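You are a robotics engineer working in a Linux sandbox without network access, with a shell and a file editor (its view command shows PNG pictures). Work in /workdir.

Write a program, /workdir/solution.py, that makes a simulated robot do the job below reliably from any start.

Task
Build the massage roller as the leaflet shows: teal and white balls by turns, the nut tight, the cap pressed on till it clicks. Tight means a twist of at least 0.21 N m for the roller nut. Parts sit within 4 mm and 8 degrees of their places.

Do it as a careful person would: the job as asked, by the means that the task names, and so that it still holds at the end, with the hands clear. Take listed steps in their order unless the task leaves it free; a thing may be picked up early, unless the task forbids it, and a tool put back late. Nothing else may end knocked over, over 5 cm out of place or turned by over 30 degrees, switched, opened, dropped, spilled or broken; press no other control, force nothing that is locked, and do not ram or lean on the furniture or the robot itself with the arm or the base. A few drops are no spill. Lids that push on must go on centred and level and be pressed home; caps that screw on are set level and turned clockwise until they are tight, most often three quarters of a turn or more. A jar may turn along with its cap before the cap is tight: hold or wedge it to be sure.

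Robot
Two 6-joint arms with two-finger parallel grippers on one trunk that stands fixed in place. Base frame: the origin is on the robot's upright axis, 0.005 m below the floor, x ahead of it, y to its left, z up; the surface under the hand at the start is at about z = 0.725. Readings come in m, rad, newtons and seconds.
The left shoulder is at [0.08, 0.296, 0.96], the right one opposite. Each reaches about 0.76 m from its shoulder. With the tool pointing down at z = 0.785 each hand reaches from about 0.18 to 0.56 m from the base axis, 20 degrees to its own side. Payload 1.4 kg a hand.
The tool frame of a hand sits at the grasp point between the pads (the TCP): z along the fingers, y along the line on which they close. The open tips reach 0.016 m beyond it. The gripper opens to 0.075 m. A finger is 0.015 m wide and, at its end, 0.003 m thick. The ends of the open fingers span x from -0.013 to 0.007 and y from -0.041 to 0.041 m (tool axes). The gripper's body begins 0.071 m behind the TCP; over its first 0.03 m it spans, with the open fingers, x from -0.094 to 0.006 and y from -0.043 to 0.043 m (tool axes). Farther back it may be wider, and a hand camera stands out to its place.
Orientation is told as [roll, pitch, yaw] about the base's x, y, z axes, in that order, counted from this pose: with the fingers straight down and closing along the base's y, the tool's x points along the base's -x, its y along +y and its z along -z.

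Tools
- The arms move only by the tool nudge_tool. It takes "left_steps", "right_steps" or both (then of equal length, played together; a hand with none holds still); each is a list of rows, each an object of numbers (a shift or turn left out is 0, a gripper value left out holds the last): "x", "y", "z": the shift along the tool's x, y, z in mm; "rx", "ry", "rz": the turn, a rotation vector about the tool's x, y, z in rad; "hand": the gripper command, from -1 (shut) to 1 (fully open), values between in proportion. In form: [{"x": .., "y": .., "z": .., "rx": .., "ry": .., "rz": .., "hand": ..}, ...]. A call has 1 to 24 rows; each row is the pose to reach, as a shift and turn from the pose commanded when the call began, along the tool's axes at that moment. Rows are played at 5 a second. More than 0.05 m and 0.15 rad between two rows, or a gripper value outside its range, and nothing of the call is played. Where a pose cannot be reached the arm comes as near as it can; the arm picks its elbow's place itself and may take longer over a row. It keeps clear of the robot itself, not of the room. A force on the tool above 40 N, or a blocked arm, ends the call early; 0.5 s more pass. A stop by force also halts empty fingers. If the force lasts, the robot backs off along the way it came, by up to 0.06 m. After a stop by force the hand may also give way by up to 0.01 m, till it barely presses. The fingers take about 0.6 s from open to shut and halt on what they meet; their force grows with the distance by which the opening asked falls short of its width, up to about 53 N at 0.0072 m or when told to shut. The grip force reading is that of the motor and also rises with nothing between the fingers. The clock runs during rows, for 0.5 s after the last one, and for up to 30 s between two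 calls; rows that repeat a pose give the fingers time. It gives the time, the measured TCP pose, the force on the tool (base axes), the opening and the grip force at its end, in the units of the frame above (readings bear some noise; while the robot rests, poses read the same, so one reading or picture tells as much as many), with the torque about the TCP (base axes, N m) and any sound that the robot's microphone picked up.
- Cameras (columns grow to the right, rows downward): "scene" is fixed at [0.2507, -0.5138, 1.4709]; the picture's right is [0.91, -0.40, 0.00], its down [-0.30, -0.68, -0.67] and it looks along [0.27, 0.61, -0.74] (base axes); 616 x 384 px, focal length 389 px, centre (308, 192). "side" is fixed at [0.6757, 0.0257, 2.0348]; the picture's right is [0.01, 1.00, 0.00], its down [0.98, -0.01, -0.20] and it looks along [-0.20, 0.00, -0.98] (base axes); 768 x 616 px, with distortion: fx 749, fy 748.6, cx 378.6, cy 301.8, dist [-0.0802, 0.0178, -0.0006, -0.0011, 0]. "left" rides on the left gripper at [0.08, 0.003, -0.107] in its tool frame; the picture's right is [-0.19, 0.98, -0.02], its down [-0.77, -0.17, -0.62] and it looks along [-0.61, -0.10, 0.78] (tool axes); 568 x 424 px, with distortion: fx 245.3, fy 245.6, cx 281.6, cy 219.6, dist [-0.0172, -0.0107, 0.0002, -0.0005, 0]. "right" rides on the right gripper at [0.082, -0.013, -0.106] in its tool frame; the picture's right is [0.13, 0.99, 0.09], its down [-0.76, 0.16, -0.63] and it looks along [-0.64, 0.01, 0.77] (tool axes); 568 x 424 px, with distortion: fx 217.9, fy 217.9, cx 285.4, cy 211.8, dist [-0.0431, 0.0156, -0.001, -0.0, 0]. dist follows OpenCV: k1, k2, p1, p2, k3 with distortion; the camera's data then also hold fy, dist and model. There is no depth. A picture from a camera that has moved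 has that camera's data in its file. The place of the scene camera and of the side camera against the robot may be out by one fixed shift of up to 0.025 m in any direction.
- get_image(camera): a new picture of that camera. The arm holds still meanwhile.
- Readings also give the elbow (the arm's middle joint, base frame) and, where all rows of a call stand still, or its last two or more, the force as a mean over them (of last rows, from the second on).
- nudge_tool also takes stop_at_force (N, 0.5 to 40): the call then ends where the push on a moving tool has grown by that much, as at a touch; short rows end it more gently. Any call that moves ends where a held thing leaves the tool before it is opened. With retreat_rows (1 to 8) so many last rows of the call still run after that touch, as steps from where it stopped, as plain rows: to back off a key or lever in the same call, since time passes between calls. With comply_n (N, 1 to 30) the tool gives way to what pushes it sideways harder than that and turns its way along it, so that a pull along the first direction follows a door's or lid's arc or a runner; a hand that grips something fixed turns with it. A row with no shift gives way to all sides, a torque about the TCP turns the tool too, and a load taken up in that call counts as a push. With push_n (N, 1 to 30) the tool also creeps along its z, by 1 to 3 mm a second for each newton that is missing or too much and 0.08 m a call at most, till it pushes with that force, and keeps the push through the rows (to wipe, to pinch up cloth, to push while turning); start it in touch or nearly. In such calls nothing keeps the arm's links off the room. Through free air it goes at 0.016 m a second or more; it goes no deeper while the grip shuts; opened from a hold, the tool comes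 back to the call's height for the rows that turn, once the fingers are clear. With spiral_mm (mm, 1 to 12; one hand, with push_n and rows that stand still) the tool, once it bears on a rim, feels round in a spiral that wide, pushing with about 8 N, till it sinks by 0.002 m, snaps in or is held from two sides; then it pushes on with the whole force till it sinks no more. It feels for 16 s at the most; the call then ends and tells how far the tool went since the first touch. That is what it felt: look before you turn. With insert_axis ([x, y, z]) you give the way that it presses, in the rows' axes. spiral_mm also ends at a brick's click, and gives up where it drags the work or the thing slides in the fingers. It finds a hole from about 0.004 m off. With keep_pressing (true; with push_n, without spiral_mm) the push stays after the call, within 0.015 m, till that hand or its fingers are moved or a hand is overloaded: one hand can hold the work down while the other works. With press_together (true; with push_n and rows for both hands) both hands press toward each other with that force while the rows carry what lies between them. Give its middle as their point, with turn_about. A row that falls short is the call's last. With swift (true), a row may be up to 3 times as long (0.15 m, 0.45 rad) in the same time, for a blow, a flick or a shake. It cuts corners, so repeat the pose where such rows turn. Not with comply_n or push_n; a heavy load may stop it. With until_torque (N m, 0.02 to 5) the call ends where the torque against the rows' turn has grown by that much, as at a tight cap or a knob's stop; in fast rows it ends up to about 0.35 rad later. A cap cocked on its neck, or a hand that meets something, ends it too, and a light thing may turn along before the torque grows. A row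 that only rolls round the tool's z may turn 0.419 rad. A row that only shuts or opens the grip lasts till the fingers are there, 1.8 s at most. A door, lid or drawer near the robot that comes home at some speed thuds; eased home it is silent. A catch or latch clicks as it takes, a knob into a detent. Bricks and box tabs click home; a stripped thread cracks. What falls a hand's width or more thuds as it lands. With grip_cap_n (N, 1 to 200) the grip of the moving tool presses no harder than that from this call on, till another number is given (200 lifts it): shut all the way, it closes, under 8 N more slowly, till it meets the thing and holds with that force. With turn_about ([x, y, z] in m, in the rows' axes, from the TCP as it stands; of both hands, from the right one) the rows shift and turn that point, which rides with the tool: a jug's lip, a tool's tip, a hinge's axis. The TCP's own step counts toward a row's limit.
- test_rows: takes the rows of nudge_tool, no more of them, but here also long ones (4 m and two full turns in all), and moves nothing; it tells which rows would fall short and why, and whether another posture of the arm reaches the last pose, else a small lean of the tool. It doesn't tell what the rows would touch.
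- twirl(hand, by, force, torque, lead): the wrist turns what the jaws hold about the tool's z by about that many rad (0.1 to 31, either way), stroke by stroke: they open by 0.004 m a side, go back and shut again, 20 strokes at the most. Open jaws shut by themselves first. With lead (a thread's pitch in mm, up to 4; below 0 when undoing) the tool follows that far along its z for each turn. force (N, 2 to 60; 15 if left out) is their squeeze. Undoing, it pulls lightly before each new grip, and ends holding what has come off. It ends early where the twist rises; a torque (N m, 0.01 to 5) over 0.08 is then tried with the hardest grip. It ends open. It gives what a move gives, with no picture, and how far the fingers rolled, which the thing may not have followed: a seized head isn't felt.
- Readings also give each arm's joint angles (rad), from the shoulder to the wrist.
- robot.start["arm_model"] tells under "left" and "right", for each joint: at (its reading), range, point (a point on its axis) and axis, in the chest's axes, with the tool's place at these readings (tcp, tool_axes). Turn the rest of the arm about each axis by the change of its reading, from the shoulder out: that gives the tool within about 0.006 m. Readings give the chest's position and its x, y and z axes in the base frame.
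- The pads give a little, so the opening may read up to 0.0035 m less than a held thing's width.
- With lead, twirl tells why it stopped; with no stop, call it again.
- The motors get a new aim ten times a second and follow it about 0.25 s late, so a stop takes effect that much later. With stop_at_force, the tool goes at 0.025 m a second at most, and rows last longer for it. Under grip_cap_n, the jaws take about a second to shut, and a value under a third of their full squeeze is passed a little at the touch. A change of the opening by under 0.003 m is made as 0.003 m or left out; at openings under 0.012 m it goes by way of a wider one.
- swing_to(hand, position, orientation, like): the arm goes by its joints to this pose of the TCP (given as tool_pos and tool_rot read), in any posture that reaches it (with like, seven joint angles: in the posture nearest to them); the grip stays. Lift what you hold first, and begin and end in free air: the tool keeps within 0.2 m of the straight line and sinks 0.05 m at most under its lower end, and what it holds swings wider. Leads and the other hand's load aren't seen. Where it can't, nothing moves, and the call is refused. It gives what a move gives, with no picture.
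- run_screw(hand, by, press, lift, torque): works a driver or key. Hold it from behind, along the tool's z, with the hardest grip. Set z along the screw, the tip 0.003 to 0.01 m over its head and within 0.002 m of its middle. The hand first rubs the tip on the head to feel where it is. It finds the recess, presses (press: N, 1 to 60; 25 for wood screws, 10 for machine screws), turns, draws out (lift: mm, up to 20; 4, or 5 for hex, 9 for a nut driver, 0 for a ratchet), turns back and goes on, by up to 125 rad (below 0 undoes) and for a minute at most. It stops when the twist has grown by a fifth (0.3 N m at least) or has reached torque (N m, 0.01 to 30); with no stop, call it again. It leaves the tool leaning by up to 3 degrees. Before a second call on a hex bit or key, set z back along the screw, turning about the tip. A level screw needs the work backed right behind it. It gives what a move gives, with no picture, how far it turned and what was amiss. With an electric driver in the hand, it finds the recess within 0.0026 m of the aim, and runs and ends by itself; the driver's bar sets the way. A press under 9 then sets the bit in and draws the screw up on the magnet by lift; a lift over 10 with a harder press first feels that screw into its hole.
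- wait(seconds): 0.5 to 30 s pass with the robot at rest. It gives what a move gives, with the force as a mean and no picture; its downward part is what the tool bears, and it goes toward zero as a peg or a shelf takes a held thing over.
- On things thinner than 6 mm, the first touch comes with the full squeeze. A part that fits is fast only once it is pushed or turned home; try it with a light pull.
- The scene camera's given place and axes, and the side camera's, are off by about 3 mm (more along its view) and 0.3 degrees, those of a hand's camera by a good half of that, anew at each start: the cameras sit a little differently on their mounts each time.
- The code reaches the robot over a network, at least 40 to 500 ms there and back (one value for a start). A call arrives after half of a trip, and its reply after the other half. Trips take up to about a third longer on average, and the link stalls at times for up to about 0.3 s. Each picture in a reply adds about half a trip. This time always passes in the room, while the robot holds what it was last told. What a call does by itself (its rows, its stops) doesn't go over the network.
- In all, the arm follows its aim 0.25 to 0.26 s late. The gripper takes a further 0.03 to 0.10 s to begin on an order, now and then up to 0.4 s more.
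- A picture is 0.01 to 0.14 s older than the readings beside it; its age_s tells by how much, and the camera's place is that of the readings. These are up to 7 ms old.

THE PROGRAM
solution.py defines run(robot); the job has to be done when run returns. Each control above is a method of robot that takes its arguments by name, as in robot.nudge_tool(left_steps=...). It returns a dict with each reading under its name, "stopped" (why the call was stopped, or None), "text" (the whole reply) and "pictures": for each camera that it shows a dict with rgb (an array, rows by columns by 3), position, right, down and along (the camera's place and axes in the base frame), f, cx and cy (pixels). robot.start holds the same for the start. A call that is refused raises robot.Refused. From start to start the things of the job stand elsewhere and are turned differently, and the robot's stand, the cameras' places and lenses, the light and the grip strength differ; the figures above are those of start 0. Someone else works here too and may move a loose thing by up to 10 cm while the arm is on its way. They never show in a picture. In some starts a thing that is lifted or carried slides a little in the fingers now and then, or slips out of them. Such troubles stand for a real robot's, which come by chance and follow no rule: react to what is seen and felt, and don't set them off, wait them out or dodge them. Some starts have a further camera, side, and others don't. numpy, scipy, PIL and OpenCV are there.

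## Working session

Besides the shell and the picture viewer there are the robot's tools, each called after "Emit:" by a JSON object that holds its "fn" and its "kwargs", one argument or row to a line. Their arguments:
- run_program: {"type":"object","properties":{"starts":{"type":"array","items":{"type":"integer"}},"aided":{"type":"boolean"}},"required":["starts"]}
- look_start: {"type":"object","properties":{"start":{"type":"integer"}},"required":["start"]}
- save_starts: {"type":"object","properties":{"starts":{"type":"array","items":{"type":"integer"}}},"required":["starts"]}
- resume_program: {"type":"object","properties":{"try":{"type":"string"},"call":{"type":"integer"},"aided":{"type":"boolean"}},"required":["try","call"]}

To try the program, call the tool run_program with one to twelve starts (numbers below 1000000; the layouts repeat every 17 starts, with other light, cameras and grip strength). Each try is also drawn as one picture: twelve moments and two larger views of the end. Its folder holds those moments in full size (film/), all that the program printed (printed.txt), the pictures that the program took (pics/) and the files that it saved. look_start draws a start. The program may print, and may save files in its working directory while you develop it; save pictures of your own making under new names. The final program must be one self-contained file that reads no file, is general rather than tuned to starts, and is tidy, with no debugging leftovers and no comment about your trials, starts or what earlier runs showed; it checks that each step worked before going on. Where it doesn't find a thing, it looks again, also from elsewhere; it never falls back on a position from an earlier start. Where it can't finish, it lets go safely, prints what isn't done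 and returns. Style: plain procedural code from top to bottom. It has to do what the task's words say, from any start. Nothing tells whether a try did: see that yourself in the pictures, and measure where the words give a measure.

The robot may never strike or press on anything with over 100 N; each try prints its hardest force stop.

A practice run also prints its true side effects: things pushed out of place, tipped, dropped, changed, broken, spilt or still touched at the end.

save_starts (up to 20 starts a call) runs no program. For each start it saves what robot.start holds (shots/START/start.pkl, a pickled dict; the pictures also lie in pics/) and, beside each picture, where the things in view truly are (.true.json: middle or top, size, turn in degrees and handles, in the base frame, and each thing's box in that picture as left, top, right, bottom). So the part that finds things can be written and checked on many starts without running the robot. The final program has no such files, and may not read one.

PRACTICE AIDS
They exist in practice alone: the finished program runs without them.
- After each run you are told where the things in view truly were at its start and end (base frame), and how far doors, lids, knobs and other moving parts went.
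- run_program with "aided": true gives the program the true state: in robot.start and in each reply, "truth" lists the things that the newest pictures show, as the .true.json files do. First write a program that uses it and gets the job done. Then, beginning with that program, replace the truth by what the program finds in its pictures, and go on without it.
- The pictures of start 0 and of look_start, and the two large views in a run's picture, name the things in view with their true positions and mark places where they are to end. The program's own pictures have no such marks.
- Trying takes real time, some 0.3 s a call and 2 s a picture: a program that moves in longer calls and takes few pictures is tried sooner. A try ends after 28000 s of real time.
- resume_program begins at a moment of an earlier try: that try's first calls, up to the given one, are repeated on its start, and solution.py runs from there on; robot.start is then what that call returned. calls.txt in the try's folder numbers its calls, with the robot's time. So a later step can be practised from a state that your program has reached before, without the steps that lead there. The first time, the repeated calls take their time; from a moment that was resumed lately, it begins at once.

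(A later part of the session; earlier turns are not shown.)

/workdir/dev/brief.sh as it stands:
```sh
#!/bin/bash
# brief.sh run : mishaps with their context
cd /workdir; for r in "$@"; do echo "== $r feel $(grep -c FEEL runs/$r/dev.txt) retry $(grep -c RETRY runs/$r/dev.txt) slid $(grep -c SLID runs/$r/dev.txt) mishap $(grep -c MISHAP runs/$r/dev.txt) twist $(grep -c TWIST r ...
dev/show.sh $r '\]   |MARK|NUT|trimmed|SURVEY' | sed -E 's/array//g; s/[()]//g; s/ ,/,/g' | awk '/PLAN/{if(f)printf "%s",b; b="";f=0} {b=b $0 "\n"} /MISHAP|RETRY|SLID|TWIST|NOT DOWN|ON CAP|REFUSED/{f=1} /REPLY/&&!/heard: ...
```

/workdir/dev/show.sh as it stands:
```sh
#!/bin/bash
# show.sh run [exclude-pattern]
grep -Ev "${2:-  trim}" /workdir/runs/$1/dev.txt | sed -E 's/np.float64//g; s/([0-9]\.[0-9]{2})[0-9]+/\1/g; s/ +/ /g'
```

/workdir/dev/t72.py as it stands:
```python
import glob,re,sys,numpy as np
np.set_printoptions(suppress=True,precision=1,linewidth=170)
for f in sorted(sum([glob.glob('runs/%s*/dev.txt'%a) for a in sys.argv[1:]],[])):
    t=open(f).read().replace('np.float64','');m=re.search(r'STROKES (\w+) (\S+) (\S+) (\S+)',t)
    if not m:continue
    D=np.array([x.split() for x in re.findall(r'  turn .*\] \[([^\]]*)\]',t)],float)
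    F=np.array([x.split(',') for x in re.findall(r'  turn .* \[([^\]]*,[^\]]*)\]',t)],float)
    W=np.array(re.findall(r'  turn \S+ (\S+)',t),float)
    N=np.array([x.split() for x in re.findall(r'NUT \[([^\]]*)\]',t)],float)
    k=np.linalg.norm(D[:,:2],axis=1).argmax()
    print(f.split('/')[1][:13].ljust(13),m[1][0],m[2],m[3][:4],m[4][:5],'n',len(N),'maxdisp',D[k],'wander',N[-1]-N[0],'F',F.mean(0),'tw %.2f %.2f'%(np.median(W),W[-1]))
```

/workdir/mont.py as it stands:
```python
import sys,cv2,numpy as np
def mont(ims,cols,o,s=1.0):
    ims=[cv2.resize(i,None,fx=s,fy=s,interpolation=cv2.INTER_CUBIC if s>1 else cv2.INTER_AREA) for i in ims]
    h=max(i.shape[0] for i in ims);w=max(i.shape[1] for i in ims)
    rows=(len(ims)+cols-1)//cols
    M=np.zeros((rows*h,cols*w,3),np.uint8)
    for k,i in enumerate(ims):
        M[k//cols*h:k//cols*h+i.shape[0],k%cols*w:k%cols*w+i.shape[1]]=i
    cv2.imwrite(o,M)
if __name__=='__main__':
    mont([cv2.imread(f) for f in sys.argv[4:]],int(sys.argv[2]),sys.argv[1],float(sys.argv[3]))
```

Emit:
{"fn": "run_program", "kwargs": {
  "starts": [200,201,202,203,204,205,206,207,208,209,210,211]
}}

```text
start 200: the program ran to its end; ended at 1905 s after 1009 calls; force stops 0; side effects: none; picture: runs/032_start200/film.png
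truly, at the start (base frame, m): steel rod middle [0.587, 0.184, 0.783], turned 120.0 degrees; steel rod middle [0.569, 0.118, 0.783], turned 44.0 degrees; steel rod middle [0.582, 0.077, 0.783], turned -94.0 degrees; steel rod middle [0.558, 0.029, 0.783], turned -70.0 degrees; massage ball middle [0.428, 0.244, 0.735], turned 160.0 degrees; massage ball middle [0.462, 0.165, 0.743], turned 71.0 degrees; massage ball middle [0.459, 0.091, 0.743], turned -70.0 degrees; massage ball middle [0.38, 0.046, 0.743], turned -150.0 degrees; massage ball middle [0.433, -0.14, 0.743], turned 130.0 degrees; massage ball middle [0.413, -0.192, 0.743], turned 115.0 degrees; massage ball middle [0.395, 0.183, 0.743], turned -23.0 degrees; massage ball middle [0.309, -0.241, 0.743], turned -134.0 degrees; massage ball middle [0.35, -0.232, 0.743], turned 106.0 degrees; massage ball middle [0.376, 0.106, 0.743], turned 164.0 degrees; massage ball middle [0.417, -0.286, 0.743], turned -175.0 degrees; massage ball middle [0.254, -0.147, 0.735], turned 150.0 degrees
truly, at the end (base frame, m): steel rod middle [0.454, -0.029, 0.795], turned 85.0 degrees; steel rod middle [0.495, -0.032, 0.795], turned -1.0 degrees; steel rod middle [0.492, -0.073, 0.795], turned -58.0 degrees; steel rod middle [0.451, -0.07, 0.795], turned -71.0 degrees; massage ball middle [0.492, -0.073, 0.771], turned 44.0 degrees; massage ball middle [0.454, -0.029, 0.798], turned 55.0 degrees; massage ball middle [0.454, -0.029, 0.771], turned -73.0 degrees; massage ball middle [0.492, -0.073, 0.798], turned -141.0 degrees; massage ball middle [0.451, -0.07, 0.825], turned 148.0 degrees; massage ball middle [0.451, -0.07, 0.798], turned 75.0 degrees; massage ball middle [0.451, -0.07, 0.771], turned -17.0 degrees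; massage ball middle [0.453, -0.029, 0.825], turned -133.0 degrees; massage ball middle [0.492, -0.073, 0.825], turned 7.0 degrees; massage ball middle [0.495, -0.032, 0.771], turned 109.0 degrees; massage ball middle [0.495, -0.033, 0.798], turned -72.0 degrees; massage ball middle [0.495, -0.032, 0.825], turned 68.0 degrees
The massage roller is built.

start 201: the program ran to its end; ended at 1660 s after 988 calls; force stops 0; side effects: none; picture: runs/032_start201/film.png
truly, at the start (base frame, m): steel rod middle [0.599, 0.246, 0.783], turned 9.0 degrees; steel rod middle [0.595, 0.211, 0.783], turned -71.0 degrees; steel rod middle [0.569, 0.16, 0.783], turned -166.0 degrees; steel rod middle [0.593, 0.097, 0.783], turned 36.0 degrees; massage ball middle [0.477, 0.333, 0.735], turned -173.0 degrees; massage ball middle [0.427, -0.248, 0.735], turned 108.0 degrees; massage ball middle [0.468, 0.222, 0.743], turned 114.0 degrees; massage ball middle [0.401, -0.162, 0.743], turned 167.0 degrees; massage ball middle [0.338, 0.261, 0.743], turned -120.0 degrees; massage ball middle [0.498, 0.126, 0.743], turned 113.0 degrees; massage ball middle [0.287, -0.179, 0.735], turned -86.0 degrees; massage ball middle [0.455, -0.075, 0.743], turned -50.0 degrees; massage ball middle [0.36, -0.112, 0.743], turned 35.0 degrees; massage ball middle [0.288, -0.067, 0.735], turned 11.0 degrees; massage ball middle [0.336, 0.118, 0.743], turned 174.0 degrees; massage ball middle [0.362, 0.206, 0.743], turned 91.0 degrees
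truly, at the end (base frame, m): steel rod middle [0.507, 0.039, 0.795], turned -38.0 degrees; steel rod middle [0.507, -0.002, 0.795], turned -26.0 degrees; steel rod middle [0.466, 0.039, 0.795], turned 179.0 degrees; steel rod middle [0.466, -0.002, 0.795], turned 25.0 degrees; massage ball middle [0.508, -0.002, 0.825], turned 53.0 degrees; massage ball middle [0.466, -0.001, 0.825], turned -145.0 degrees; massage ball middle [0.507, -0.002, 0.771], turned 68.0 degrees; massage ball middle [0.466, -0.001, 0.771], turned -131.0 degrees; massage ball middle [0.507, 0.039, 0.825], turned -138.0 degrees; massage ball middle [0.466, 0.039, 0.771], turned 86.0 degrees; massage ball middle [0.507, 0.039, 0.771], turned -110.0 degrees; massage ball middle [0.507, 0.039, 0.798], turned -67.0 degrees; massage ball middle [0.466, 0.04, 0.825], turned 89.0 degrees; massage ball middle [0.466, 0.04, 0.798], turned 35.0 degrees; massage ball middle [0.466, -0.001, 0.798], turned -177.0 degrees; massage ball middle [0.507, -0.001, 0.798], turned 115.0 degrees
The massage roller is built.

start 202: the program ran to its end; ended at 1892 s after 1075 calls; force stops 0; side effects: none; picture: runs/032_start202/film.png
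truly, at the start (base frame, m): steel rod middle [0.603, 0.251, 0.777], turned -173.0 degrees; steel rod middle [0.604, 0.23, 0.777], turned 124.0 degrees; steel rod middle [0.581, 0.155, 0.777], turned -65.0 degrees; steel rod middle [0.597, 0.104, 0.777], turned -4.0 degrees; massage ball middle [0.431, 0.261, 0.737], turned 126.0 degrees; massage ball middle [0.48, -0.207, 0.737], turned 69.0 degrees; massage ball middle [0.387, -0.124, 0.737], turned -112.0 degrees; massage ball middle [0.494, -0.127, 0.737], turned 72.0 degrees; massage ball middle [0.415, 0.162, 0.737], turned 73.0 degrees; massage ball middle [0.446, 0.133, 0.737], turned -162.0 degrees; massage ball middle [0.322, -0.193, 0.729], turned 158.0 degrees; massage ball middle [0.347, 0.188, 0.737], turned -59.0 degrees; massage ball middle [0.447, -0.078, 0.737], turned 85.0 degrees; massage ball middle [0.377, -0.189, 0.737], turned -110.0 degrees; massage ball middle [0.349, 0.067, 0.737], turned -54.0 degrees; massage ball middle [0.478, 0.17, 0.737], turned 64.0 degrees
truly, at the end (base frame, m): steel rod middle [0.535, 0.042, 0.789], turned 178.0 degrees; steel rod middle [0.537, 0.001, 0.789], turned 133.0 degrees; steel rod middle [0.494, 0.04, 0.789], turned -82.0 degrees; steel rod middle [0.496, -0.001, 0.789], turned -13.0 degrees; massage ball middle [0.494, 0.039, 0.819], turned 97.0 degrees; massage ball middle [0.496, -0.001, 0.765], turned 106.0 degrees; massage ball middle [0.535, 0.042, 0.792], turned -157.0 degrees; massage ball middle [0.496, -0.001, 0.819], turned 25.0 degrees; massage ball middle [0.494, 0.039, 0.792], turned 56.0 degrees; massage ball middle [0.537, 0.001, 0.819], turned -172.0 degrees; massage ball middle [0.537, 0.001, 0.792], turned 171.0 degrees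; massage ball middle [0.496, -0.001, 0.792], turned -77.0 degrees; massage ball middle [0.537, 0.001, 0.765], turned 106.0 degrees; massage ball middle [0.535, 0.042, 0.765], turned -138.0 degrees; massage ball middle [0.494, 0.04, 0.765], turned -101.0 degrees; massage ball middle [0.535, 0.042, 0.819], turned 102.0 degrees
The massage roller is built.

start 203: the program ran to its end; ended at 2174 s after 1088 calls; force stops 0; side effects: none; picture: runs/032_start203/film.png
truly, at the start (base frame, m): steel rod middle [0.562, 0.361, 0.786], turned -94.0 degrees; steel rod middle [0.541, 0.334, 0.786], turned -48.0 degrees; steel rod middle [0.575, 0.269, 0.786], turned -114.0 degrees; steel rod middle [0.576, 0.227, 0.786], turned 131.0 degrees; massage ball middle [0.419, 0.354, 0.746], turned -56.0 degrees; massage ball middle [0.438, -0.148, 0.739], turned -168.0 degrees; massage ball middle [0.407, 0.289, 0.746], turned 88.0 degrees; massage ball middle [0.413, -0.028, 0.746], turned 137.0 degrees; massage ball middle [0.373, 0.091, 0.746], turned 110.0 degrees; massage ball middle [0.388, 0.222, 0.746], turned -106.0 degrees; massage ball middle [0.34, 0.3, 0.746], turned -53.0 degrees; massage ball middle [0.291, 0.344, 0.746], turned -134.0 degrees; massage ball middle [0.321, 0.187, 0.746], turned 97.0 degrees; massage ball middle [0.322, -0.079, 0.746], turned 35.0 degrees; massage ball middle [0.373, -0.045, 0.746], turned -42.0 degrees; massage ball middle [0.262, -0.001, 0.738], turned -51.0 degrees
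truly, at the end (base frame, m): steel rod middle [0.49, 0.109, 0.798], turned -51.0 degrees; steel rod middle [0.489, 0.15, 0.798], turned -90.0 degrees; steel rod middle [0.45, 0.108, 0.798], turned -131.0 degrees; steel rod middle [0.448, 0.149, 0.798], turned 93.0 degrees; massage ball middle [0.449, 0.149, 0.829], turned -110.0 degrees; massage ball middle [0.449, 0.108, 0.829], turned -67.0 degrees; massage ball middle [0.489, 0.15, 0.802], turned 142.0 degrees; massage ball middle [0.448, 0.149, 0.802], turned 127.0 degrees; massage ball middle [0.45, 0.107, 0.775], turned 125.0 degrees; massage ball middle [0.491, 0.11, 0.775], turned -165.0 degrees; massage ball middle [0.49, 0.149, 0.829], turned 66.0 degrees; massage ball middle [0.49, 0.108, 0.829], turned -177.0 degrees; massage ball middle [0.449, 0.107, 0.802], turned 95.0 degrees; massage ball middle [0.489, 0.15, 0.775], turned 7.0 degrees; massage ball middle [0.447, 0.148, 0.775], turned -65.0 degrees; massage ball middle [0.491, 0.109, 0.802], turned -25.0 degrees
The massage roller is built.

start 204: the program ran to its end; ended at 2158 s after 1064 calls; force stops 0; side effects: none; picture: runs/032_start204/film.png
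truly, at the start (base frame, m): steel rod middle [0.627, 0.233, 0.78], turned -47.0 degrees; steel rod middle [0.616, 0.204, 0.78], turned 6.0 degrees; steel rod middle [0.618, 0.182, 0.78], turned -72.0 degrees; steel rod middle [0.625, 0.141, 0.78], turned 33.0 degrees; massage ball middle [0.53, 0.256, 0.74], turned -128.0 degrees; massage ball middle [0.395, -0.245, 0.732], turned -163.0 degrees; massage ball middle [0.465, 0.189, 0.74], turned 178.0 degrees; massage ball middle [0.466, 0.128, 0.74], turned 57.0 degrees; massage ball middle [0.439, -0.034, 0.74], turned -116.0 degrees; massage ball middle [0.427, -0.136, 0.74], turned -137.0 degrees; massage ball middle [0.317, -0.237, 0.732], turned -96.0 degrees; massage ball middle [0.346, -0.159, 0.74], turned 92.0 degrees; massage ball middle [0.413, 0.2, 0.74], turned 36.0 degrees; massage ball middle [0.42, 0.291, 0.74], turned -131.0 degrees; massage ball middle [0.37, 0.175, 0.74], turned -58.0 degrees; massage ball middle [0.294, -0.071, 0.732], turned 49.0 degrees
truly, at the end (base frame, m): steel rod middle [0.498, 0.063, 0.792], turned -76.0 degrees; steel rod middle [0.539, 0.06, 0.792], turned -9.0 degrees; steel rod middle [0.536, 0.019, 0.792], turned -17.0 degrees; steel rod middle [0.495, 0.022, 0.792], turned 6.0 degrees; massage ball middle [0.498, 0.063, 0.768], turned 170.0 degrees; massage ball middle [0.495, 0.022, 0.822], turned -109.0 degrees; massage ball middle [0.499, 0.063, 0.822], turned 111.0 degrees; massage ball middle [0.536, 0.019, 0.795], turned 91.0 degrees; massage ball middle [0.495, 0.022, 0.768], turned -162.0 degrees; massage ball middle [0.538, 0.06, 0.795], turned -103.0 degrees; massage ball middle [0.498, 0.063, 0.795], turned -48.0 degrees; massage ball middle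 [0.536, 0.019, 0.768], turned 95.0 degrees; massage ball middle [0.536, 0.019, 0.822], turned -71.0 degrees; massage ball middle [0.539, 0.059, 0.822], turned -14.0 degrees; massage ball middle [0.495, 0.022, 0.795], turned -72.0 degrees; massage ball middle [0.538, 0.06, 0.768], turned 139.0 degrees
The massage roller is built.

start 205: the program ran to its end; ended at 1933 s after 1037 calls; force stops 0; side effects: none; picture: runs/032_start205/film.png
truly, at the start (base frame, m): steel rod middle [0.606, 0.202, 0.789], turned -66.0 degrees; steel rod middle [0.6, 0.181, 0.789], turned -80.0 degrees; steel rod middle [0.592, 0.126, 0.789], turned 142.0 degrees; steel rod middle [0.58, 0.083, 0.789], turned 78.0 degrees; massage ball middle [0.49, 0.212, 0.749], turned -144.0 degrees; massage ball middle [0.434, 0.113, 0.749], turned -163.0 degrees; massage ball middle [0.398, 0.167, 0.749], turned -29.0 degrees; massage ball middle [0.453, -0.182, 0.749], turned -28.0 degrees; massage ball middle [0.371, 0.235, 0.749], turned -46.0 degrees; massage ball middle [0.421, -0.213, 0.749], turned -153.0 degrees; massage ball middle [0.29, -0.256, 0.741], turned 124.0 degrees; massage ball middle [0.385, -0.103, 0.749], turned 150.0 degrees; massage ball middle [0.459, -0.088, 0.749], turned 36.0 degrees; massage ball middle [0.272, -0.148, 0.741], turned 14.0 degrees; massage ball middle [0.369, 0.009, 0.749], turned -64.0 degrees; massage ball middle [0.443, 0.166, 0.749], turned -45.0 degrees
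truly, at the end (base frame, m): steel rod middle [0.521, 0.017, 0.801], turned -108.0 degrees; steel rod middle [0.519, -0.024, 0.801], turned -80.0 degrees; steel rod middle [0.48, 0.019, 0.801], turned 126.0 degrees; steel rod middle [0.478, -0.022, 0.801], turned 70.0 degrees; massage ball middle [0.48, 0.019, 0.777], turned -162.0 degrees; massage ball middle [0.478, -0.021, 0.777], turned -127.0 degrees; massage ball middle [0.48, 0.019, 0.831], turned -43.0 degrees; massage ball middle [0.478, -0.021, 0.831], turned -71.0 degrees; massage ball middle [0.519, -0.024, 0.804], turned -33.0 degrees; massage ball middle [0.519, -0.024, 0.831], turned -162.0 degrees; massage ball middle [0.521, 0.017, 0.831], turned -90.0 degrees; massage ball middle [0.478, -0.022, 0.804], turned 159.0 degrees; massage ball middle [0.521, 0.017, 0.804], turned 17.0 degrees; massage ball middle [0.521, 0.017, 0.777], turned -73.0 degrees; massage ball middle [0.519, -0.024, 0.777], turned -57.0 degrees; massage ball middle [0.48, 0.019, 0.804], turned -92.0 degrees
The massage roller is built.

start 206: the program ran to its end; ended at 2348 s after 1241 calls; force stops 0; side effects: none; picture: runs/032_start206/film.png
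truly, at the start (base frame, m): steel rod middle [0.648, 0.196, 0.788], turned -68.0 degrees; steel rod middle [0.656, 0.14, 0.788], turned 9.0 degrees; steel rod middle [0.634, 0.108, 0.788], turned 69.0 degrees; steel rod middle [0.632, 0.073, 0.788], turned -96.0 degrees; massage ball middle [0.371, -0.195, 0.749], turned 139.0 degrees; massage ball middle [0.457, -0.294, 0.741], turned 6.0 degrees; massage ball middle [0.519, 0.17, 0.749], turned -95.0 degrees; massage ball middle [0.478, -0.173, 0.749], turned -19.0 degrees; massage ball middle [0.414, 0.202, 0.749], turned -160.0 degrees; massage ball middle [0.489, -0.096, 0.749], turned 36.0 degrees; massage ball middle [0.35, -0.284, 0.741], turned -40.0 degrees; massage ball middle [0.446, 0.239, 0.749], turned 132.0 degrees; massage ball middle [0.421, -0.132, 0.749], turned -26.0 degrees; massage ball middle [0.499, 0.223, 0.749], turned -112.0 degrees; massage ball middle [0.395, 0.103, 0.749], turned -162.0 degrees; massage ball middle [0.554, 0.085, 0.749], turned 134.0 degrees
truly, at the end (base frame, m): steel rod middle [0.523, 0.009, 0.8], turned -95.0 degrees; steel rod middle [0.519, -0.032, 0.8], turned 0.0 degrees; steel rod middle [0.564, 0.005, 0.8], turned 24.0 degrees; steel rod middle [0.56, -0.036, 0.8], turned -51.0 degrees; massage ball middle [0.523, 0.009, 0.777], turned 148.0 degrees; massage ball middle [0.563, 0.005, 0.831], turned 76.0 degrees; massage ball middle [0.523, 0.009, 0.831], turned 179.0 degrees; massage ball middle [0.564, 0.005, 0.777], turned 6.0 degrees; massage ball middle [0.519, -0.032, 0.777], turned -175.0 degrees; massage ball middle [0.564, 0.005, 0.804], turned 30.0 degrees; massage ball middle [0.519, -0.032, 0.831], turned 86.0 degrees; massage ball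 middle [0.56, -0.035, 0.831], turned 160.0 degrees; massage ball middle [0.519, -0.032, 0.804], turned -69.0 degrees; massage ball middle [0.56, -0.035, 0.804], turned -128.0 degrees; massage ball middle [0.56, -0.036, 0.777], turned 156.0 degrees; massage ball middle [0.523, 0.009, 0.804], turned 100.0 degrees
The massage roller is built.

start 207: the program ran to its end; ended at 2249 s after 1060 calls; force stops 0; side effects: none; picture: runs/032_start207/film.png
truly, at the start (base frame, m): steel rod middle [0.641, 0.085, 0.771], turned 83.0 degrees; steel rod middle [0.62, 0.075, 0.771], turned 140.0 degrees; steel rod middle [0.597, 0.037, 0.771], turned -45.0 degrees; steel rod middle [0.616, -0.047, 0.771], turned 92.0 degrees; massage ball middle [0.568, 0.178, 0.724], turned 148.0 degrees; massage ball middle [0.452, -0.009, 0.732], turned -104.0 degrees; massage ball middle [0.436, -0.192, 0.732], turned 167.0 degrees; massage ball middle [0.423, -0.25, 0.732], turned -14.0 degrees; massage ball middle [0.449, 0.066, 0.732], turned 48.0 degrees; massage ball middle [0.402, -0.022, 0.732], turned -15.0 degrees; massage ball middle [0.383, -0.34, 0.732], turned -53.0 degrees; massage ball middle [0.317, 0.186, 0.724], turned -143.0 degrees; massage ball middle [0.361, -0.276, 0.732], turned 152.0 degrees; massage ball middle [0.357, -0.209, 0.732], turned -129.0 degrees; massage ball middle [0.422, -0.312, 0.732], turned -117.0 degrees; massage ball middle [0.412, 0.095, 0.732], turned -106.0 degrees
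truly, at the end (base frame, m): steel rod middle [0.527, -0.089, 0.783], turned 47.0 degrees; steel rod middle [0.522, -0.13, 0.783], turned 157.0 degrees; steel rod middle [0.486, -0.085, 0.783], turned -73.0 degrees; steel rod middle [0.482, -0.126, 0.783], turned 82.0 degrees; massage ball middle [0.486, -0.085, 0.814], turned 30.0 degrees; massage ball middle [0.482, -0.126, 0.76], turned -145.0 degrees; massage ball middle [0.482, -0.125, 0.787], turned -92.0 degrees; massage ball middle [0.481, -0.126, 0.814], turned 65.0 degrees; massage ball middle [0.486, -0.085, 0.787], turned 14.0 degrees; massage ball middle [0.486, -0.085, 0.76], turned 9.0 degrees; massage ball middle [0.527, -0.089, 0.814], turned -99.0 degrees; massage ball middle [0.523, -0.131, 0.76], turned -106.0 degrees; massage ball middle [0.527, -0.089, 0.787], turned 147.0 degrees; massage ball middle [0.527, -0.089, 0.76], turned -111.0 degrees; massage ball middle [0.523, -0.13, 0.814], turned -118.0 degrees; massage ball middle [0.522, -0.13, 0.787], turned 135.0 degrees
The massage roller is built.

start 208: the program ran to its end; ended at 2008 s after 1208 calls; force stops 0; side effects: none; picture: runs/032_start208/film.png
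truly, at the start (base frame, m): steel rod middle [0.641, 0.116, 0.771], turned 61.0 degrees; steel rod middle [0.651, 0.084, 0.771], turned -62.0 degrees; steel rod middle [0.672, 0.027, 0.771], turned 153.0 degrees; steel rod middle [0.646, -0.037, 0.771], turned -82.0 degrees; massage ball middle [0.55, 0.14, 0.732], turned 111.0 degrees; massage ball middle [0.475, -0.387, 0.724], turned 23.0 degrees; massage ball middle [0.508, 0.086, 0.732], turned 82.0 degrees; massage ball middle [0.414, 0.046, 0.732], turned 10.0 degrees; massage ball middle [0.521, 0.02, 0.732], turned 37.0 degrees; massage ball middle [0.484, -0.239, 0.732], turned 167.0 degrees; massage ball middle [0.33, -0.303, 0.724], turned 73.0 degrees; massage ball middle [0.422, -0.279, 0.732], turned -8.0 degrees; massage ball middle [0.43, 0.087, 0.732], turned -34.0 degrees; massage ball middle [0.441, 0.138, 0.732], turned 33.0 degrees; massage ball middle [0.516, -0.193, 0.732], turned -105.0 degrees; massage ball middle [0.345, -0.243, 0.724], turned 132.0 degrees
truly, at the end (base frame, m): steel rod middle [0.572, -0.086, 0.783], turned 14.0 degrees; steel rod middle [0.57, -0.126, 0.783], turned -55.0 degrees; steel rod middle [0.529, -0.124, 0.783], turned 171.0 degrees; steel rod middle [0.531, -0.083, 0.783], turned -89.0 degrees; massage ball middle [0.531, -0.083, 0.76], turned 85.0 degrees; massage ball middle [0.57, -0.126, 0.787], turned 22.0 degrees; massage ball middle [0.531, -0.083, 0.814], turned 81.0 degrees; massage ball middle [0.529, -0.124, 0.76], turned -3.0 degrees; massage ball middle [0.573, -0.086, 0.76], turned 25.0 degrees; massage ball middle [0.57, -0.126, 0.76], turned 22.0 degrees; massage ball middle [0.573, -0.085, 0.814], turned 24.0 degrees; massage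 ball middle [0.57, -0.126, 0.814], turned -97.0 degrees; massage ball middle [0.572, -0.085, 0.787], turned -98.0 degrees; massage ball middle [0.529, -0.123, 0.814], turned -25.0 degrees; massage ball middle [0.529, -0.124, 0.787], turned -117.0 degrees; massage ball middle [0.531, -0.083, 0.787], turned 158.0 degrees
The massage roller is built.

start 209: the program ran to its end; ended at 1968 s after 1018 calls; force stops 0; side effects: none; picture: runs/032_start209/film.png
truly, at the start (base frame, m): steel rod middle [0.561, 0.125, 0.79], turned -85.0 degrees; steel rod middle [0.529, 0.107, 0.79], turned -25.0 degrees; steel rod middle [0.537, 0.055, 0.79], turned 143.0 degrees; steel rod middle [0.566, -0.006, 0.79], turned -125.0 degrees; massage ball middle [0.433, 0.216, 0.742], turned -171.0 degrees; massage ball middle [0.376, -0.392, 0.743], turned -33.0 degrees; massage ball middle [0.436, 0.03, 0.75], turned 48.0 degrees; massage ball middle [0.41, 0.104, 0.75], turned 154.0 degrees; massage ball middle [0.328, -0.236, 0.75], turned -34.0 degrees; massage ball middle [0.325, -0.053, 0.75], turned -10.0 degrees; massage ball middle [0.238, -0.219, 0.742], turned 86.0 degrees; massage ball middle [0.23, 0.185, 0.743], turned 2.0 degrees; massage ball middle [0.39, -0.215, 0.75], turned 62.0 degrees; massage ball middle [0.324, 0.063, 0.75], turned -8.0 degrees; massage ball middle [0.405, -0.262, 0.75], turned 133.0 degrees; massage ball middle [0.258, -0.14, 0.742], turned 172.0 degrees
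truly, at the end (base frame, m): steel rod middle [0.479, -0.098, 0.802], turned -76.0 degrees; steel rod middle [0.478, -0.057, 0.802], turned -55.0 degrees; steel rod middle [0.437, -0.058, 0.802], turned 118.0 degrees; steel rod middle [0.438, -0.099, 0.802], turned -126.0 degrees; massage ball middle [0.437, -0.058, 0.832], turned 68.0 degrees; massage ball middle [0.438, -0.099, 0.832], turned 114.0 degrees; massage ball middle [0.479, -0.099, 0.778], turned 26.0 degrees; massage ball middle [0.478, -0.057, 0.778], turned 129.0 degrees; massage ball middle [0.437, -0.058, 0.805], turned -49.0 degrees; massage ball middle [0.437, -0.058, 0.778], turned -1.0 degrees; massage ball middle [0.478, -0.057, 0.832], turned 132.0 degrees; massage ball middle [0.479, -0.099, 0.832], turned 126.0 degrees; massage ball middle [0.438, -0.099, 0.805], turned 17.0 degrees; massage ball middle [0.438, -0.099, 0.778], turned -24.0 degrees; massage ball middle [0.477, -0.057, 0.805], turned 119.0 degrees; massage ball middle [0.479, -0.099, 0.805], turned -139.0 degrees
The massage roller is built.

start 210: the program ran to its end; ended at 1986 s after 1022 calls; force stops 0; side effects: none; picture: runs/032_start210/film.png
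truly, at the start (base frame, m): steel rod middle [0.558, 0.229, 0.786], turned 176.0 degrees; steel rod middle [0.577, 0.143, 0.786], turned 40.0 degrees; steel rod middle [0.551, 0.141, 0.786], turned -155.0 degrees; steel rod middle [0.579, 0.106, 0.786], turned 134.0 degrees; massage ball middle [0.414, 0.235, 0.746], turned 123.0 degrees; massage ball middle [0.414, -0.284, 0.738], turned 161.0 degrees; massage ball middle [0.333, -0.097, 0.746], turned 19.0 degrees; massage ball middle [0.374, 0.14, 0.746], turned 106.0 degrees; massage ball middle [0.416, -0.125, 0.746], turned 38.0 degrees; massage ball middle [0.437, 0.085, 0.746], turned -39.0 degrees; massage ball middle [0.363, -0.249, 0.746], turned 93.0 degrees; massage ball middle [0.371, 0.208, 0.746], turned -4.0 degrees; massage ball middle [0.419, -0.184, 0.746], turned -133.0 degrees; massage ball middle [0.267, -0.158, 0.738], turned -90.0 degrees; massage ball middle [0.313, 0.059, 0.746], turned 153.0 degrees; massage ball middle [0.426, 0.162, 0.746], turned -172.0 degrees
truly, at the end (base frame, m): steel rod middle [0.448, -0.025, 0.798], turned 145.0 degrees; massage ball middle [0.45, 0.016, 0.828], turned 112.0 degrees; massage ball middle [0.491, 0.014, 0.828], turned -99.0 degrees; massage ball middle [0.45, 0.016, 0.774], turned -7.0 degrees; massage ball middle [0.49, 0.015, 0.774], turned 52.0 degrees; massage ball middle [0.489, -0.026, 0.801], turned 35.0 degrees; massage ball middle [0.49, 0.014, 0.801], turned 22.0 degrees; massage ball middle [0.448, -0.025, 0.828], turned 169.0 degrees; massage ball middle [0.489, -0.026, 0.828], turned 6.0 degrees; massage ball middle [0.448, -0.025, 0.801], turned -21.0 degrees; massage ball middle [0.449, 0.016, 0.801], turned -67.0 degrees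; massage ball middle [0.489, -0.026, 0.774], turned 160.0 degrees; massage ball middle [0.448, -0.025, 0.774], turned -123.0 degrees; end plate middle [0.469, -0.005, 0.853], turned 176.0 degrees; brass collar middle [0.469, -0.005, 0.867], turned -70.0 degrees; roller nut middle [0.469, -0.005, 0.879], turned -134.0 degrees
The massage roller is built.

start 211: the program ran to its end; ended at 2181 s after 1096 calls; force stops 0; side effects: none; picture: runs/032_start211/film.png
truly, at the start (base frame, m): steel rod middle [0.62, 0.226, 0.784], turned -119.0 degrees; steel rod middle [0.623, 0.172, 0.784], turned 143.0 degrees; steel rod middle [0.616, 0.103, 0.784], turned -7.0 degrees; steel rod middle [0.6, 0.056, 0.784], turned -132.0 degrees; massage ball middle [0.47, 0.221, 0.744], turned -1.0 degrees; massage ball middle [0.429, -0.21, 0.744], turned -100.0 degrees; massage ball middle [0.506, 0.181, 0.744], turned 73.0 degrees; massage ball middle [0.436, -0.167, 0.744], turned -91.0 degrees; massage ball middle [0.413, 0.152, 0.744], turned 155.0 degrees; massage ball middle [0.471, 0.126, 0.744], turned 141.0 degrees; massage ball middle [0.326, -0.218, 0.744], turned 60.0 degrees; massage ball middle [0.375, 0.22, 0.744], turned 83.0 degrees; massage ball middle [0.403, -0.074, 0.744], turned -103.0 degrees; massage ball middle [0.383, -0.144, 0.744], turned 119.0 degrees; massage ball middle [0.351, 0.121, 0.744], turned 145.0 degrees; massage ball middle [0.323, -0.125, 0.744], turned -43.0 degrees
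truly, at the end (base frame, m): steel rod middle [0.478, 0.018, 0.796], turned -151.0 degrees; steel rod middle [0.475, -0.023, 0.796], turned 127.0 degrees; steel rod middle [0.515, -0.027, 0.796], turned 33.0 degrees; steel rod middle [0.519, 0.014, 0.796], turned -167.0 degrees; massage ball middle [0.515, -0.026, 0.826], turned -46.0 degrees; massage ball middle [0.519, 0.014, 0.826], turned -130.0 degrees; massage ball middle [0.478, 0.018, 0.772], turned 43.0 degrees; massage ball middle [0.474, -0.023, 0.826], turned -101.0 degrees; massage ball middle [0.515, -0.027, 0.799], turned 149.0 degrees; massage ball middle [0.519, 0.014, 0.799], turned 120.0 degrees; massage ball middle [0.478, 0.018, 0.799], turned 41.0 degrees; massage ball middle [0.478, 0.018, 0.826], turned 18.0 degrees; massage ball middle [0.475, -0.023, 0.799], turned -101.0 degrees; massage ball middle [0.474, -0.023, 0.772], turned 100.0 degrees; massage ball middle [0.515, -0.027, 0.772], turned 84.0 degrees; massage ball middle [0.519, 0.014, 0.772], turned -100.0 degrees
The massage roller is built.
```

```bash
cd /workdir && for s in $(seq 200 211); do dev/brief.sh 032_start$s; done | cut -c1-150 | head -150; python dev/t72.py 032
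```

```text
== 032_start200 feel 0 retry 0 slid 0 mishap 0 twist 0 oncap 0 [964 1833] MARK part cpu 178
== 032_start201 feel 1 retry 1 slid 3 mishap 0 twist 0 oncap 0 [952 1608] MARK part cpu 180
[223 407] PLAN 'right', 'white ball', [ -84.43, -181.36, 14.82], 1.0, [-20.7, -20.7, 42.1], [ 0.6, -0.31, 0.79, 30., 2.55, 0., 0. ]
[225 419] pick 50 0.63 [-0.69 0.09 -0.07] 182.85 False
[227 421] pick 28 0.56 [-0.54 -0.22 -0.06] 126.40 False
[229 424] pick 0 0.50 [-0.54 0.21 -0.12] 65.74 False
[230 426] gap 28.8 [ 1. 0.07 -0.26]
[238 440] SLID 0.48 0.41 [ 1.54 0.17 -1.85 0. -0. 0. ]
[245 447] FEEL [-17.92 -20.94 119.46]
[248 454] RETRY [-13.96 -19.92 119.06] [-20.5 -20.89 118.93]
[251 456] SLID 0.62 0.41 [-3.32 -0.06 3.91 -0. 0. -0. ]
[261 465] entered [-2.91 -2.23 -7.83]
[266 473] SITS white ball 0.55 [-0.16 0.3 -0.13]
[447 786] PLAN 'right', 'teal ball', [-30.91, -93.49, 14.86], 1.0, [20.7, 20.7, 69.4], [ 0.6, 0.79, 0.79, 48., 3.08, 0., 0. ]
[449 793] pick 50 0.70 [-0.25 -0.44 -0.05] 252.57 True
[451 795] pick 28 0.62 [-0.64 -0.06 -0.06] 237.65 True
[453 798] pick 0 0.54 [-0.49 -0.37 -0.13] 164.85 False
[454 799] gap 28.8 [ 0.17 0.06 -0.04]
[459 810] SLID 0.70 0.53 [-1.65 0.53 1.45 0. 0. 0. ]
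[467 817] entered [-1.17 -1.66 -5.41]
[473 824] SITS teal ball 0.80 [-1.09 0.27 -0.06]
== 032_start202 feel 1 retry 0 slid 1 mishap 0 twist 0 oncap 0 [1019 1806] MARK part cpu 163
[590 1088] PLAN 'right', 'white ball', [-29.25, 151.74, 14.62], 1.0, [20.7, 20.7, 96.7], [ 0.75, 0.16, 0.79, 24., 3.32, 0., 0. ]
[593 1099] pick 50 0.73 [-0.58 -0.12 -0.07] 147.41 False
[595 1101] pick 28 0.67 [-0.01 -0.05 -0. ] 113.36 False
[598 1106] pick 0 0.50 [-3.16 0.51 -0.93] 50.28 False
[599 1108] gap 28.8 [ 2.18 0.64 -2.79]
[604 1119] SLID 0.70 0.47 [-3.1 0.39 3.6 0. -0. 0. ]
[616 1131] entered [-1.04 0.44 -5.52]
[621 1137] SITS white ball 0.70 [ 0.24 0.18 -0.55]
== 032_start203 feel 0 retry 0 slid 1 mishap 2 twist 0 oncap 0 [1050 2105] MARK part cpu 217
[39 93] PLAN 'left', 'rod', [117.45, 130.66, 53.27], 1.0, [-20.7, -20.7, 66. ], [ 1.05, -0.16, -0.47, 5., 1.69, 0., 43. ]
[41 125] pick 50 0.74 [-1.57 -1.06 -0.17] 37.68 True
[43 128] pick 28 0.75 [-0.76 1.27 -0.18] 61.83 True
[45 131] pick 0 0.64 [-1.29 0.41 -0.49] 68.07 True
[46 134] gap 6.6 [ 2.19 -0.19 0.06]
[52 150] SLID 0.53 0.43 [-5.84 0.43 3.15 -0. 0.03 0. ]
[69 171] entered [ 0.43 -0.32 -6.69]
[76 181] SITS rod 0.48 [ 0.15 -0.01 0.8 ]
[551 1121] PLAN 'left', 'teal ball', [-159.43, 229.65, 14.43], 1.0, [ 20.7, -20.7, 96.7], [ 0.45, -1.57, -0.79, 24., 2.87, 0., 0. ]
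[553 1126] pick 50 0.17 [ 1.36 1.47 -0.11] 296.92 False
[554 1129] MISHAP
[624 1277] PLAN 'right', 'white ball', [ -53.23, -273.41, 6.37], 0.01, [-20.7, -20.7, 96.7], [ 1.05, 0., 0.79, 24., 5.02, 0., 0. ]
[626 1283] pick 50 0.44 [-0.45 0.03 0. ] 139.74 True
[628 1286] pick 28 0.30 [-0.11 0.58 0. ] 98.14 True
[629 1289] MISHAP
== 032_start204 feel 1 retry 1 slid 0 mishap 0 twist 0 oncap 0 [1013 2063] MARK part cpu 162
[722 1490] PLAN 'right', 'nut', [ 28.06, -143.1, 10.98], 1.0, [ 0., 0., 156.8], [0.6, 1.1, 0.63, 5., 2.85, 0., 0. ]
[724 1496] pick 50 0.60 [-0.13 0.61 0.04] 263.29 True
[726 1499] pick 28 0.60 [-0.04 -0.25 -0.03] 244.90 True
[728 1502] pick 0 0.58 [-0.21 0.38 0.05] 212.93 True
[729 1504] gap 27.7 [ 0.09 -0.05 -0.72]
[756 1551] FEEL [ 0.41 0.94 166.11]
[759 1558] RETRY [ -0.28 0.38 165.38] [ -0.37 -0.19 166.29]
[770 1570] entered [-0.63 -0.28 -7.04]
[777 1581] SITS nut 0.69 [-0.07 -0.17 0.3 ]
[781 1595] STROKES left 0.6 0.78 -1.57
== 032_start205 feel 2 retry 1 slid 3 mishap 1 twist 0 oncap 0 [994 1861] MARK part cpu 191
[172 352] PLAN 'left', 'teal ball', [-19.53, 215.25, 14.43], 1.0, [-20.7, 20.7, 42.1], [ 0.6, -0.47, -0.79, 30., 2.39, 0., 0. ]
[174 365] pick 50 0.78 [-0.41 0.24 -0.05] 158.32 True
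[176 368] pick 28 0.72 [-0.25 -0.16 -0.02] 120.11 True
[178 371] pick 0 0.60 [-0.86 0.87 -0.24] 59.49 False
[179 373] gap 27.3 [ 0.05 -0.77 -0.05]
[184 384] SLID 0.63 0.49 [-1.51 -0.22 1.36 0. -0. 0. ]
[192 392] entered [-1.73 1.04 -7.68]
[199 404] SITS teal ball 0.74 [0.21 0.8 0.22]
[313 622] PLAN 'right', 'teal ball', [-110.16, -105.27, 14.97], 1.0, [-20.7, -20.7, 69.4], [ 0.45, 0.63, 0.79, 12., 2.2, 0., 0. ]
[315 632] pick 50 0.81 [-0.67 -0.25 -0.05] 258.37 True
[317 635] pick 28 0.74 [-0.06 0.08 0. ] 216.64 True
[320 640] pick 0 0.64 [-0.38 -0.72 -0.1 ] 163.43 True
[321 642] gap 27.40 [ 0.49 -0.28 -1.13]
[326 653] SLID 0.70 0.58 [-1.28 0.15 1.91 0. -0. 0. ]
[336 662] entered [-0.86 -1.23 -5.41]
[341 671] SITS teal ball 0.76 [-0.22 0.33 -0.02]
[416 807] PLAN 'left', 'white ball', [-197.93, -263.31, 6.03], 1.0, [ 20.7, -20.7, 69.4], [ 0.6, -1.26, -0.79, 48., 3.1, 0., 0. ]
[419 817] pick 50 0.08 [ 0.11 -0.58 0.06] 81.08 True
[420 820] MISHAP
[562 1094] PLAN 'left', 'teal ball', [ -68.72, -213.66, 14.88], 1.0, [ 20.7, -20.7, 96.7], [ 0.75, -0.63, -0.79, 24., 2.76, 0., 0. ]
[565 1104] pick 50 0.63 [-0.2 0.55 -0.07] 139.09 True
[567 1106] pick 28 0.56 [-0.97 0.15 -0.17] 110.80 False
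[570 1111] pick 0 0.46 [-0.52 0.38 -0.23] 73.61 False
[571 1113] gap 27.3 [0.2 1.5 0.5]
[576 1125] SLID 0.67 0.50 [-2.75 -0.03 1.85 -0. 0. -0. ]
[590 1140] entered [-0.94 2.02 -5.88]
[595 1146] SITS teal ball 0.84 [-0.56 -0.48 -0.11]
[599 1159] PLAN 'right', 'white ball', [-225.53, -358.5, 6.44], 1.0, [20.7, 20.7, 96.7], [ 0.6, -1.73, 0.79, 24., 3.95, 0., 0. ]
[602 1167] pick 50 0.72 [-0.71 0.23 -0.01] 16.63 True
[604 1170] pick 28 0.65 [-0.12 0.06 -0.01] 12.87 True
[606 1173] pick 0 0.65 [-0.02 1.21 -0.21] 12.67 False
[607 1175] gap 29.0 [ 0.81 0.7 -0.89]
[629 1214] FEEL [ 21.84 24.55 118.15]
[631 1220] RETRY [ 23.26 25.73 117.79] [ 19.23 22.78 119.05]
[646 1234] entered [-2.81 -3.01 -8.86]
[651 1240] SITS white ball 0.71 [-0.09 -0.49 -0.65]
== 032_start206 feel 7 retry 7 slid 4 mishap 1 twist 0 oncap 0 [1200 2271] MARK part cpu 171
[39 92] PLAN 'left', 'rod', [ 86.65, 218.18, 53.82], 1.0, [-20.7, 20.7, 66. ], [ 1.05, -0.16, -0.63, 5., 1.33, 0., 43. ]
[41 127] pick 50 0.70 [ 1.48 -0.36 0.22] 57.22 True
[43 130] pick 28 0.68 [ 1.6 -0.51 0.33] 55.82 True
[45 134] pick 0 0.71 [-0.18 0.12 -0.09] 72.56 True
[46 136] gap 6.10 [-1.07 0.32 -1.01]
[51 148] SLID 0.56 0.43 [ 0.83 -0.4 -5.65 0. 0.03 -0. ]
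[60 159] entered [ 0.56 0.13 -6.07]
[67 169] SITS rod 0.52 [ 0.42 -0.29 -0.84]
[71 182] PLAN 'left', 'rod', [100.06, 163.07, 53.57], 1.0, [-20.7, -20.7, 66. ], [ 1.05, -0.31, -0.47, 5., 1.49, 0., 43. ]
[73 189] pick 50 0.73 [-1.37 0.32 -0.19] 81.93 True
[75 192] pick 28 0.74 [-0.69 0.46 -0.16] 77.57 True
[77 195] pick 0 0.71 [-1.05 0.48 -0.47] 98.82 True
[78 197] gap 6.7 [ 2.06 3.13 -0.89]
[87 218] SLID 0.64 0.52 [-2.56 -0. -1.43 0. -0.05 -0. ]
[93 225] entered [ 1.32 -0.95 -6.85]
[100 236] SITS rod 0.62 [-0.12 0.27 -0.45]
[173 381] PLAN 'left', 'teal ball', [-152.66, -197.98, 14.18], 1.0, [-20.7, 20.7, 42.1], [ 0.6, -0.94, -0.79, 30., 2.39, 0., 0. ]
[176 397] pick 50 0.80 [ 0.17 -0.11 0.02] 197.83 True
[178 400] pick 28 0.74 [-0.25 0.14 -0.03] 175.62 True
[180 403] pick 0 0.69 [-0.09 0.52 -0.1 ] 95.99 False
[181 405] gap 27.5 [ 0.36 1.42 -1.32]
[186 418] SLID 0.71 0.60 [-2. -0.29 1.22 0. 0. 0. ]
[199 434] entered [-1.06 1.41 -5.18]
[204 443] SITS teal ball 0.88 [ 0.51 -0.28 0.23]
[1038 1990] PLAN 'right', 'cap', [ 16.29, -291.92, 0.65], 1.0, [ 0., 0., 165.3], [ 0.6, -1.26, 0.47, 5., 4.02, 0., 0. ]
[1040 1996] pick 50 0.72 [-0.05 -0. -0. ] 69.33 True
[1042 1999] pick 28 0.67 [-0.28 0. -0.01] 84.53 True
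[1044 2002] pick 0 0.68 [-0.09 -0.05 0. ] 77.69 True
[1045 2005] gap 15.7 [ 1.64 -0.56 1. ]
[1057 2029] FEEL [ 5.82 -5.07 166.06]
[1059 2034] RETRY [ 8.48 -4.72 165.7 ] [ 5.27 -3.97 166.21]
[1074 2054] FEEL [ 4.11 -4.69 165.71]
[1076 2059] RETRY [ 6.07 -3.67 165.41] [ 5.14 -3.76 166.31]
[1095 2083] FEEL [ 3.46 -2.73 165.91]
[1097 2089] RETRY [ 5.6 -2.12 165.62] [ 4.64 -3.44 166.38]
[1111 2106] FEEL [ 6.04 -6.92 166.17]
[1113 2112] RETRY [ 8.35 -5.03 166.04] [ 5.69 -4.56 166.21]
[1127 2130] FEEL [ 6.15 -1.96 166.24]
[1129 2136] RETRY [ 7.9 -1.37 165.96] [ 4.97 -3.66 166.29]
[1143 2154] FEEL [ 2.24 -6.73 166.15]
[1145 2159] RETRY [ 4.07 -6.33 165.76] [ 5.21 -3.8 166.28]
[1159 2177] FEEL [ 5.12 -4.88 165.89]
[1161 2183] RETRY [ 6.93 -4.23 165.61] [ 5.59 -4.21 166.21]
[1162 2185] MISHAP
[1163 2190] SET DOWN [ -0. 0. 1. -141.44 31.09 8.04]
[1200 2271] PLAN 'right', 'cap', [-143.77, 28.15, 8.56], 1.0, [ 0., 0., 165.3], [0.6, 0.79, 0.47, 5., 3.37, 0., 0. ]
[1202 2284] pick 50 0.74 [ 0.06 -0.16 -0.01] 178.73 False
[1204 2286] pick 28 0.73 [-0.01 0.01 -0. ] 158.65 False
[1206 2290] pick 0 0.70 [ 0.01 -0.19 -0.03] 126.90 False
[1207 2292] gap 15.7 [ 0.11 2.06 -0.33]
[1219 2312] SLID 0.76 0.64 [-1.93 0.26 2.55 0. -0. 0. ]
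[1225 2317] entered [-0.42 0.86 -7.54]
[1232 2328] REPLY nudge_tool heard: snap
[1237 2334] SITS cap 0.74 [-1.1 1.37 -0.13]
== 032_start207 feel 1 retry 1 slid 1 mishap 0 twist 0 oncap 0 [1011 2154] MARK part cpu 174
032_start200  r 0.3 1.72 -0.62 n 18 maxdisp [-4.2  0.7 -3.8] wander [ 0.   0.3 -7.8] F [-1.6 -1.9 13.7] tw 0.09 0.54
032_start201  l 0.6 0.62 -1.72 n 17 maxdisp [-3.8 -3.5 -4.6] wander [-0.9 -0.1 -7.6] F [-2.1 -1.  13.9] tw 0.11 0.59
032_start202  l 0.45 0.15 -1.41 n 25 maxdisp [-1.8  3.8 -3.7] wander [-0.6  0.4 -7.8] F [-2.4  0.3 14.3] tw 0.12 0.59
032_start203  l 0.3 0.78 -1.57 n 18 maxdisp [-2.6 -1.  -2.8] wander [-0.8 -0.6 -7. ] F [-1.2 -0.7 14.2] tw 0.09 0.55
032_start204  l 0.6 0.78 -1.57 n 18 maxdisp [-2.9  1.4 -6.9] wander [-0.6  0.3 -7.9] F [-0.8 -1.4 13.8] tw 0.11 0.60
032_start205  l 0.75 0.62 -1.72 n 18 maxdisp [-2.9  2.6 -5.5] wander [-1.6  0.  -7.6] F [-1.7 -1.5 13.7] tw 0.13 0.56
032_start206  r 0.6 1.41 -0.15 n 25 maxdisp [-7.8  2.6 -4.8] wander [ 4.1 -0.7 -8.5] F [-1.  -1.1 14. ] tw 0.12 0.55
032_start207  r 0.3 1.72 -0.62 n 18 maxdisp [-3.5 -0.7 -3. ] wander [-0.2  0.6 -7.6] F [-1.2 -1.4 14.2] tw 0.10 0.53
032_start208  r 0.6 1.57 -0.78 n 17 maxdisp [-8.1  3.4 -5.8] wander [ 0.  -0.3 -8.4] F [-1.3 -1.3 14. ] tw 0.12 0.56
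032_start209  r 0.3 1.57 -0.78 n 18 maxdisp [-2.9 -0.7 -2.7] wander [-0.   0.8 -8.3] F [-1.4 -2.2 14. ] tw 0.10 0.50
032_start210  r 0.45 1.88 -0.47 n 18 maxdisp [-4.8 -2.  -3.3] wander [-0.   0.6 -8. ] F [-0.7 -1.3 14.2] tw 0.10 0.61
032_start211  l 0.75 0.62 -1.72 n 18 maxdisp [-2.7 -7.5 -7.4] wander [-1.9  1.5 -7.5] F [-0.8 -2.6 12.6] tw 0.14 0.54
```

```bash
cd /workdir && ls runs/032_start200 runs/032_start200/film; ls runs/032_start200/pics | tail -6; cat dev/viz.py
```

```text
runs/032_start200:
calls.txt
dev.txt
film
film.png
log.pkl
pics
printed.txt
solution.py

runs/032_start200/film:
00_0s.png
01_56s.png
02_90s.png
03_192s.png
04_302s.png
05_437s.png
06_675s.png
07_889s.png
08_1101s.png
09_1355s.png
10_1584s.png
11_1905s.png
985_right.json
985_right.png
997_left.json
997_left.png
998_right.json
998_right.png
import sys,pickle;sys.path.insert(0,'/workdir/dev');sys.path.insert(0,'/workdir')
import os;os.environ['OMP_NUM_THREADS']=os.environ['OPENBLAS_NUM_THREADS']='1'
from sol import *
from mont import mont
np.set_printoptions(suppress=True,linewidth=170,precision=2)
def frame(v,p):
    d=unit(p-v['T'][:3,3]);r=unit(np.cross(d,UP));return r,np.cross(r,d),d
def zoom(v,p,half=30,s=6,pts=(),grid=0,hv=None,text=None,gain=1):
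    p=vec(*p);r,u,d=frame(v,p);hv=hv or half
    a=(np.arange(int(2*half*s))+.5)/s-half;b=(np.arange(int(2*hv*s))+.5)/s-hv
    P=p+a[None,:,None]*r-b[:,None,None]*u
    im=cv2.remap(np.float32(v['rgb']),np.float32(project(v,P)),None,cv2.INTER_CUBIC)
    im=np.ascontiguousarray(np.uint8(np.clip(im*gain,0,255))[...,::-1]);e=v['T'][:3,3];D=norm(p-e)
    for k,X in enumerate(pts):
        X=np.reshape(X,(-1,3))-e;X=X*(D/(X@d))[:,None]
        for x,y in zip((X@r+half)*s-.5,(hv-X@u)*s-.5):
            if abs(x)<5e3 and abs(y)<5e3:cv2.circle(im,(int(x*16),int(y*16)),10,[(0,0,255),(0,255,0),(255,0,255),(0,255,255),(255,100,0)][k%5],-1,cv2.LINE_AA,4)
    if text is not None:cv2.putText(im,str(text),(3,13),0,.45,(0,255,255),1,cv2.LINE_AA)
    return im
def thaw(v):
    v['rgb']=np.float32(v['rgb']);v['grey']=v['rgb']@LUMA
    if 'free' not in v:v['free']=np.ones(v['grey'].shape,np.uint8)
    return v
def over(v,parts=(),s=1.0,T=None):
    im=np.ascontiguousarray(np.uint8(np.clip(v['rgb']*(0.6+0.4*v['free'][...,None]),0,255))[...,::-1]);im=cv2.resize(im,None,fx=s,fy=s)
    T=v['T'] if T is None else T;eye=T[:3,3]
    P=[(np.vstack([board_lines(eye)[0],PEGS]),(0,0,255))]
    for q in parts:
        e=edges(SHAPES[q['kind']],q['T'],eye)[0];P.append((e[~hides(SHAPES[q['kind']],q['T'],e,eye,-.2)],(255,0,0)))
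    for X,c in P:
        if len(X):
          for x,y in (project(v,X,T)+.5)*s-.5:
            if abs(x)<5e3 and abs(y)<5e3:cv2.circle(im,(int(x*16),int(y*16)),10,c,-1,cv2.LINE_AA,4)
    cv2.putText(im,'%s %s'%(v.get('n'),v.get('score')),(3,13),0,.45,(0,255,255),1,cv2.LINE_AA)
    return im
```

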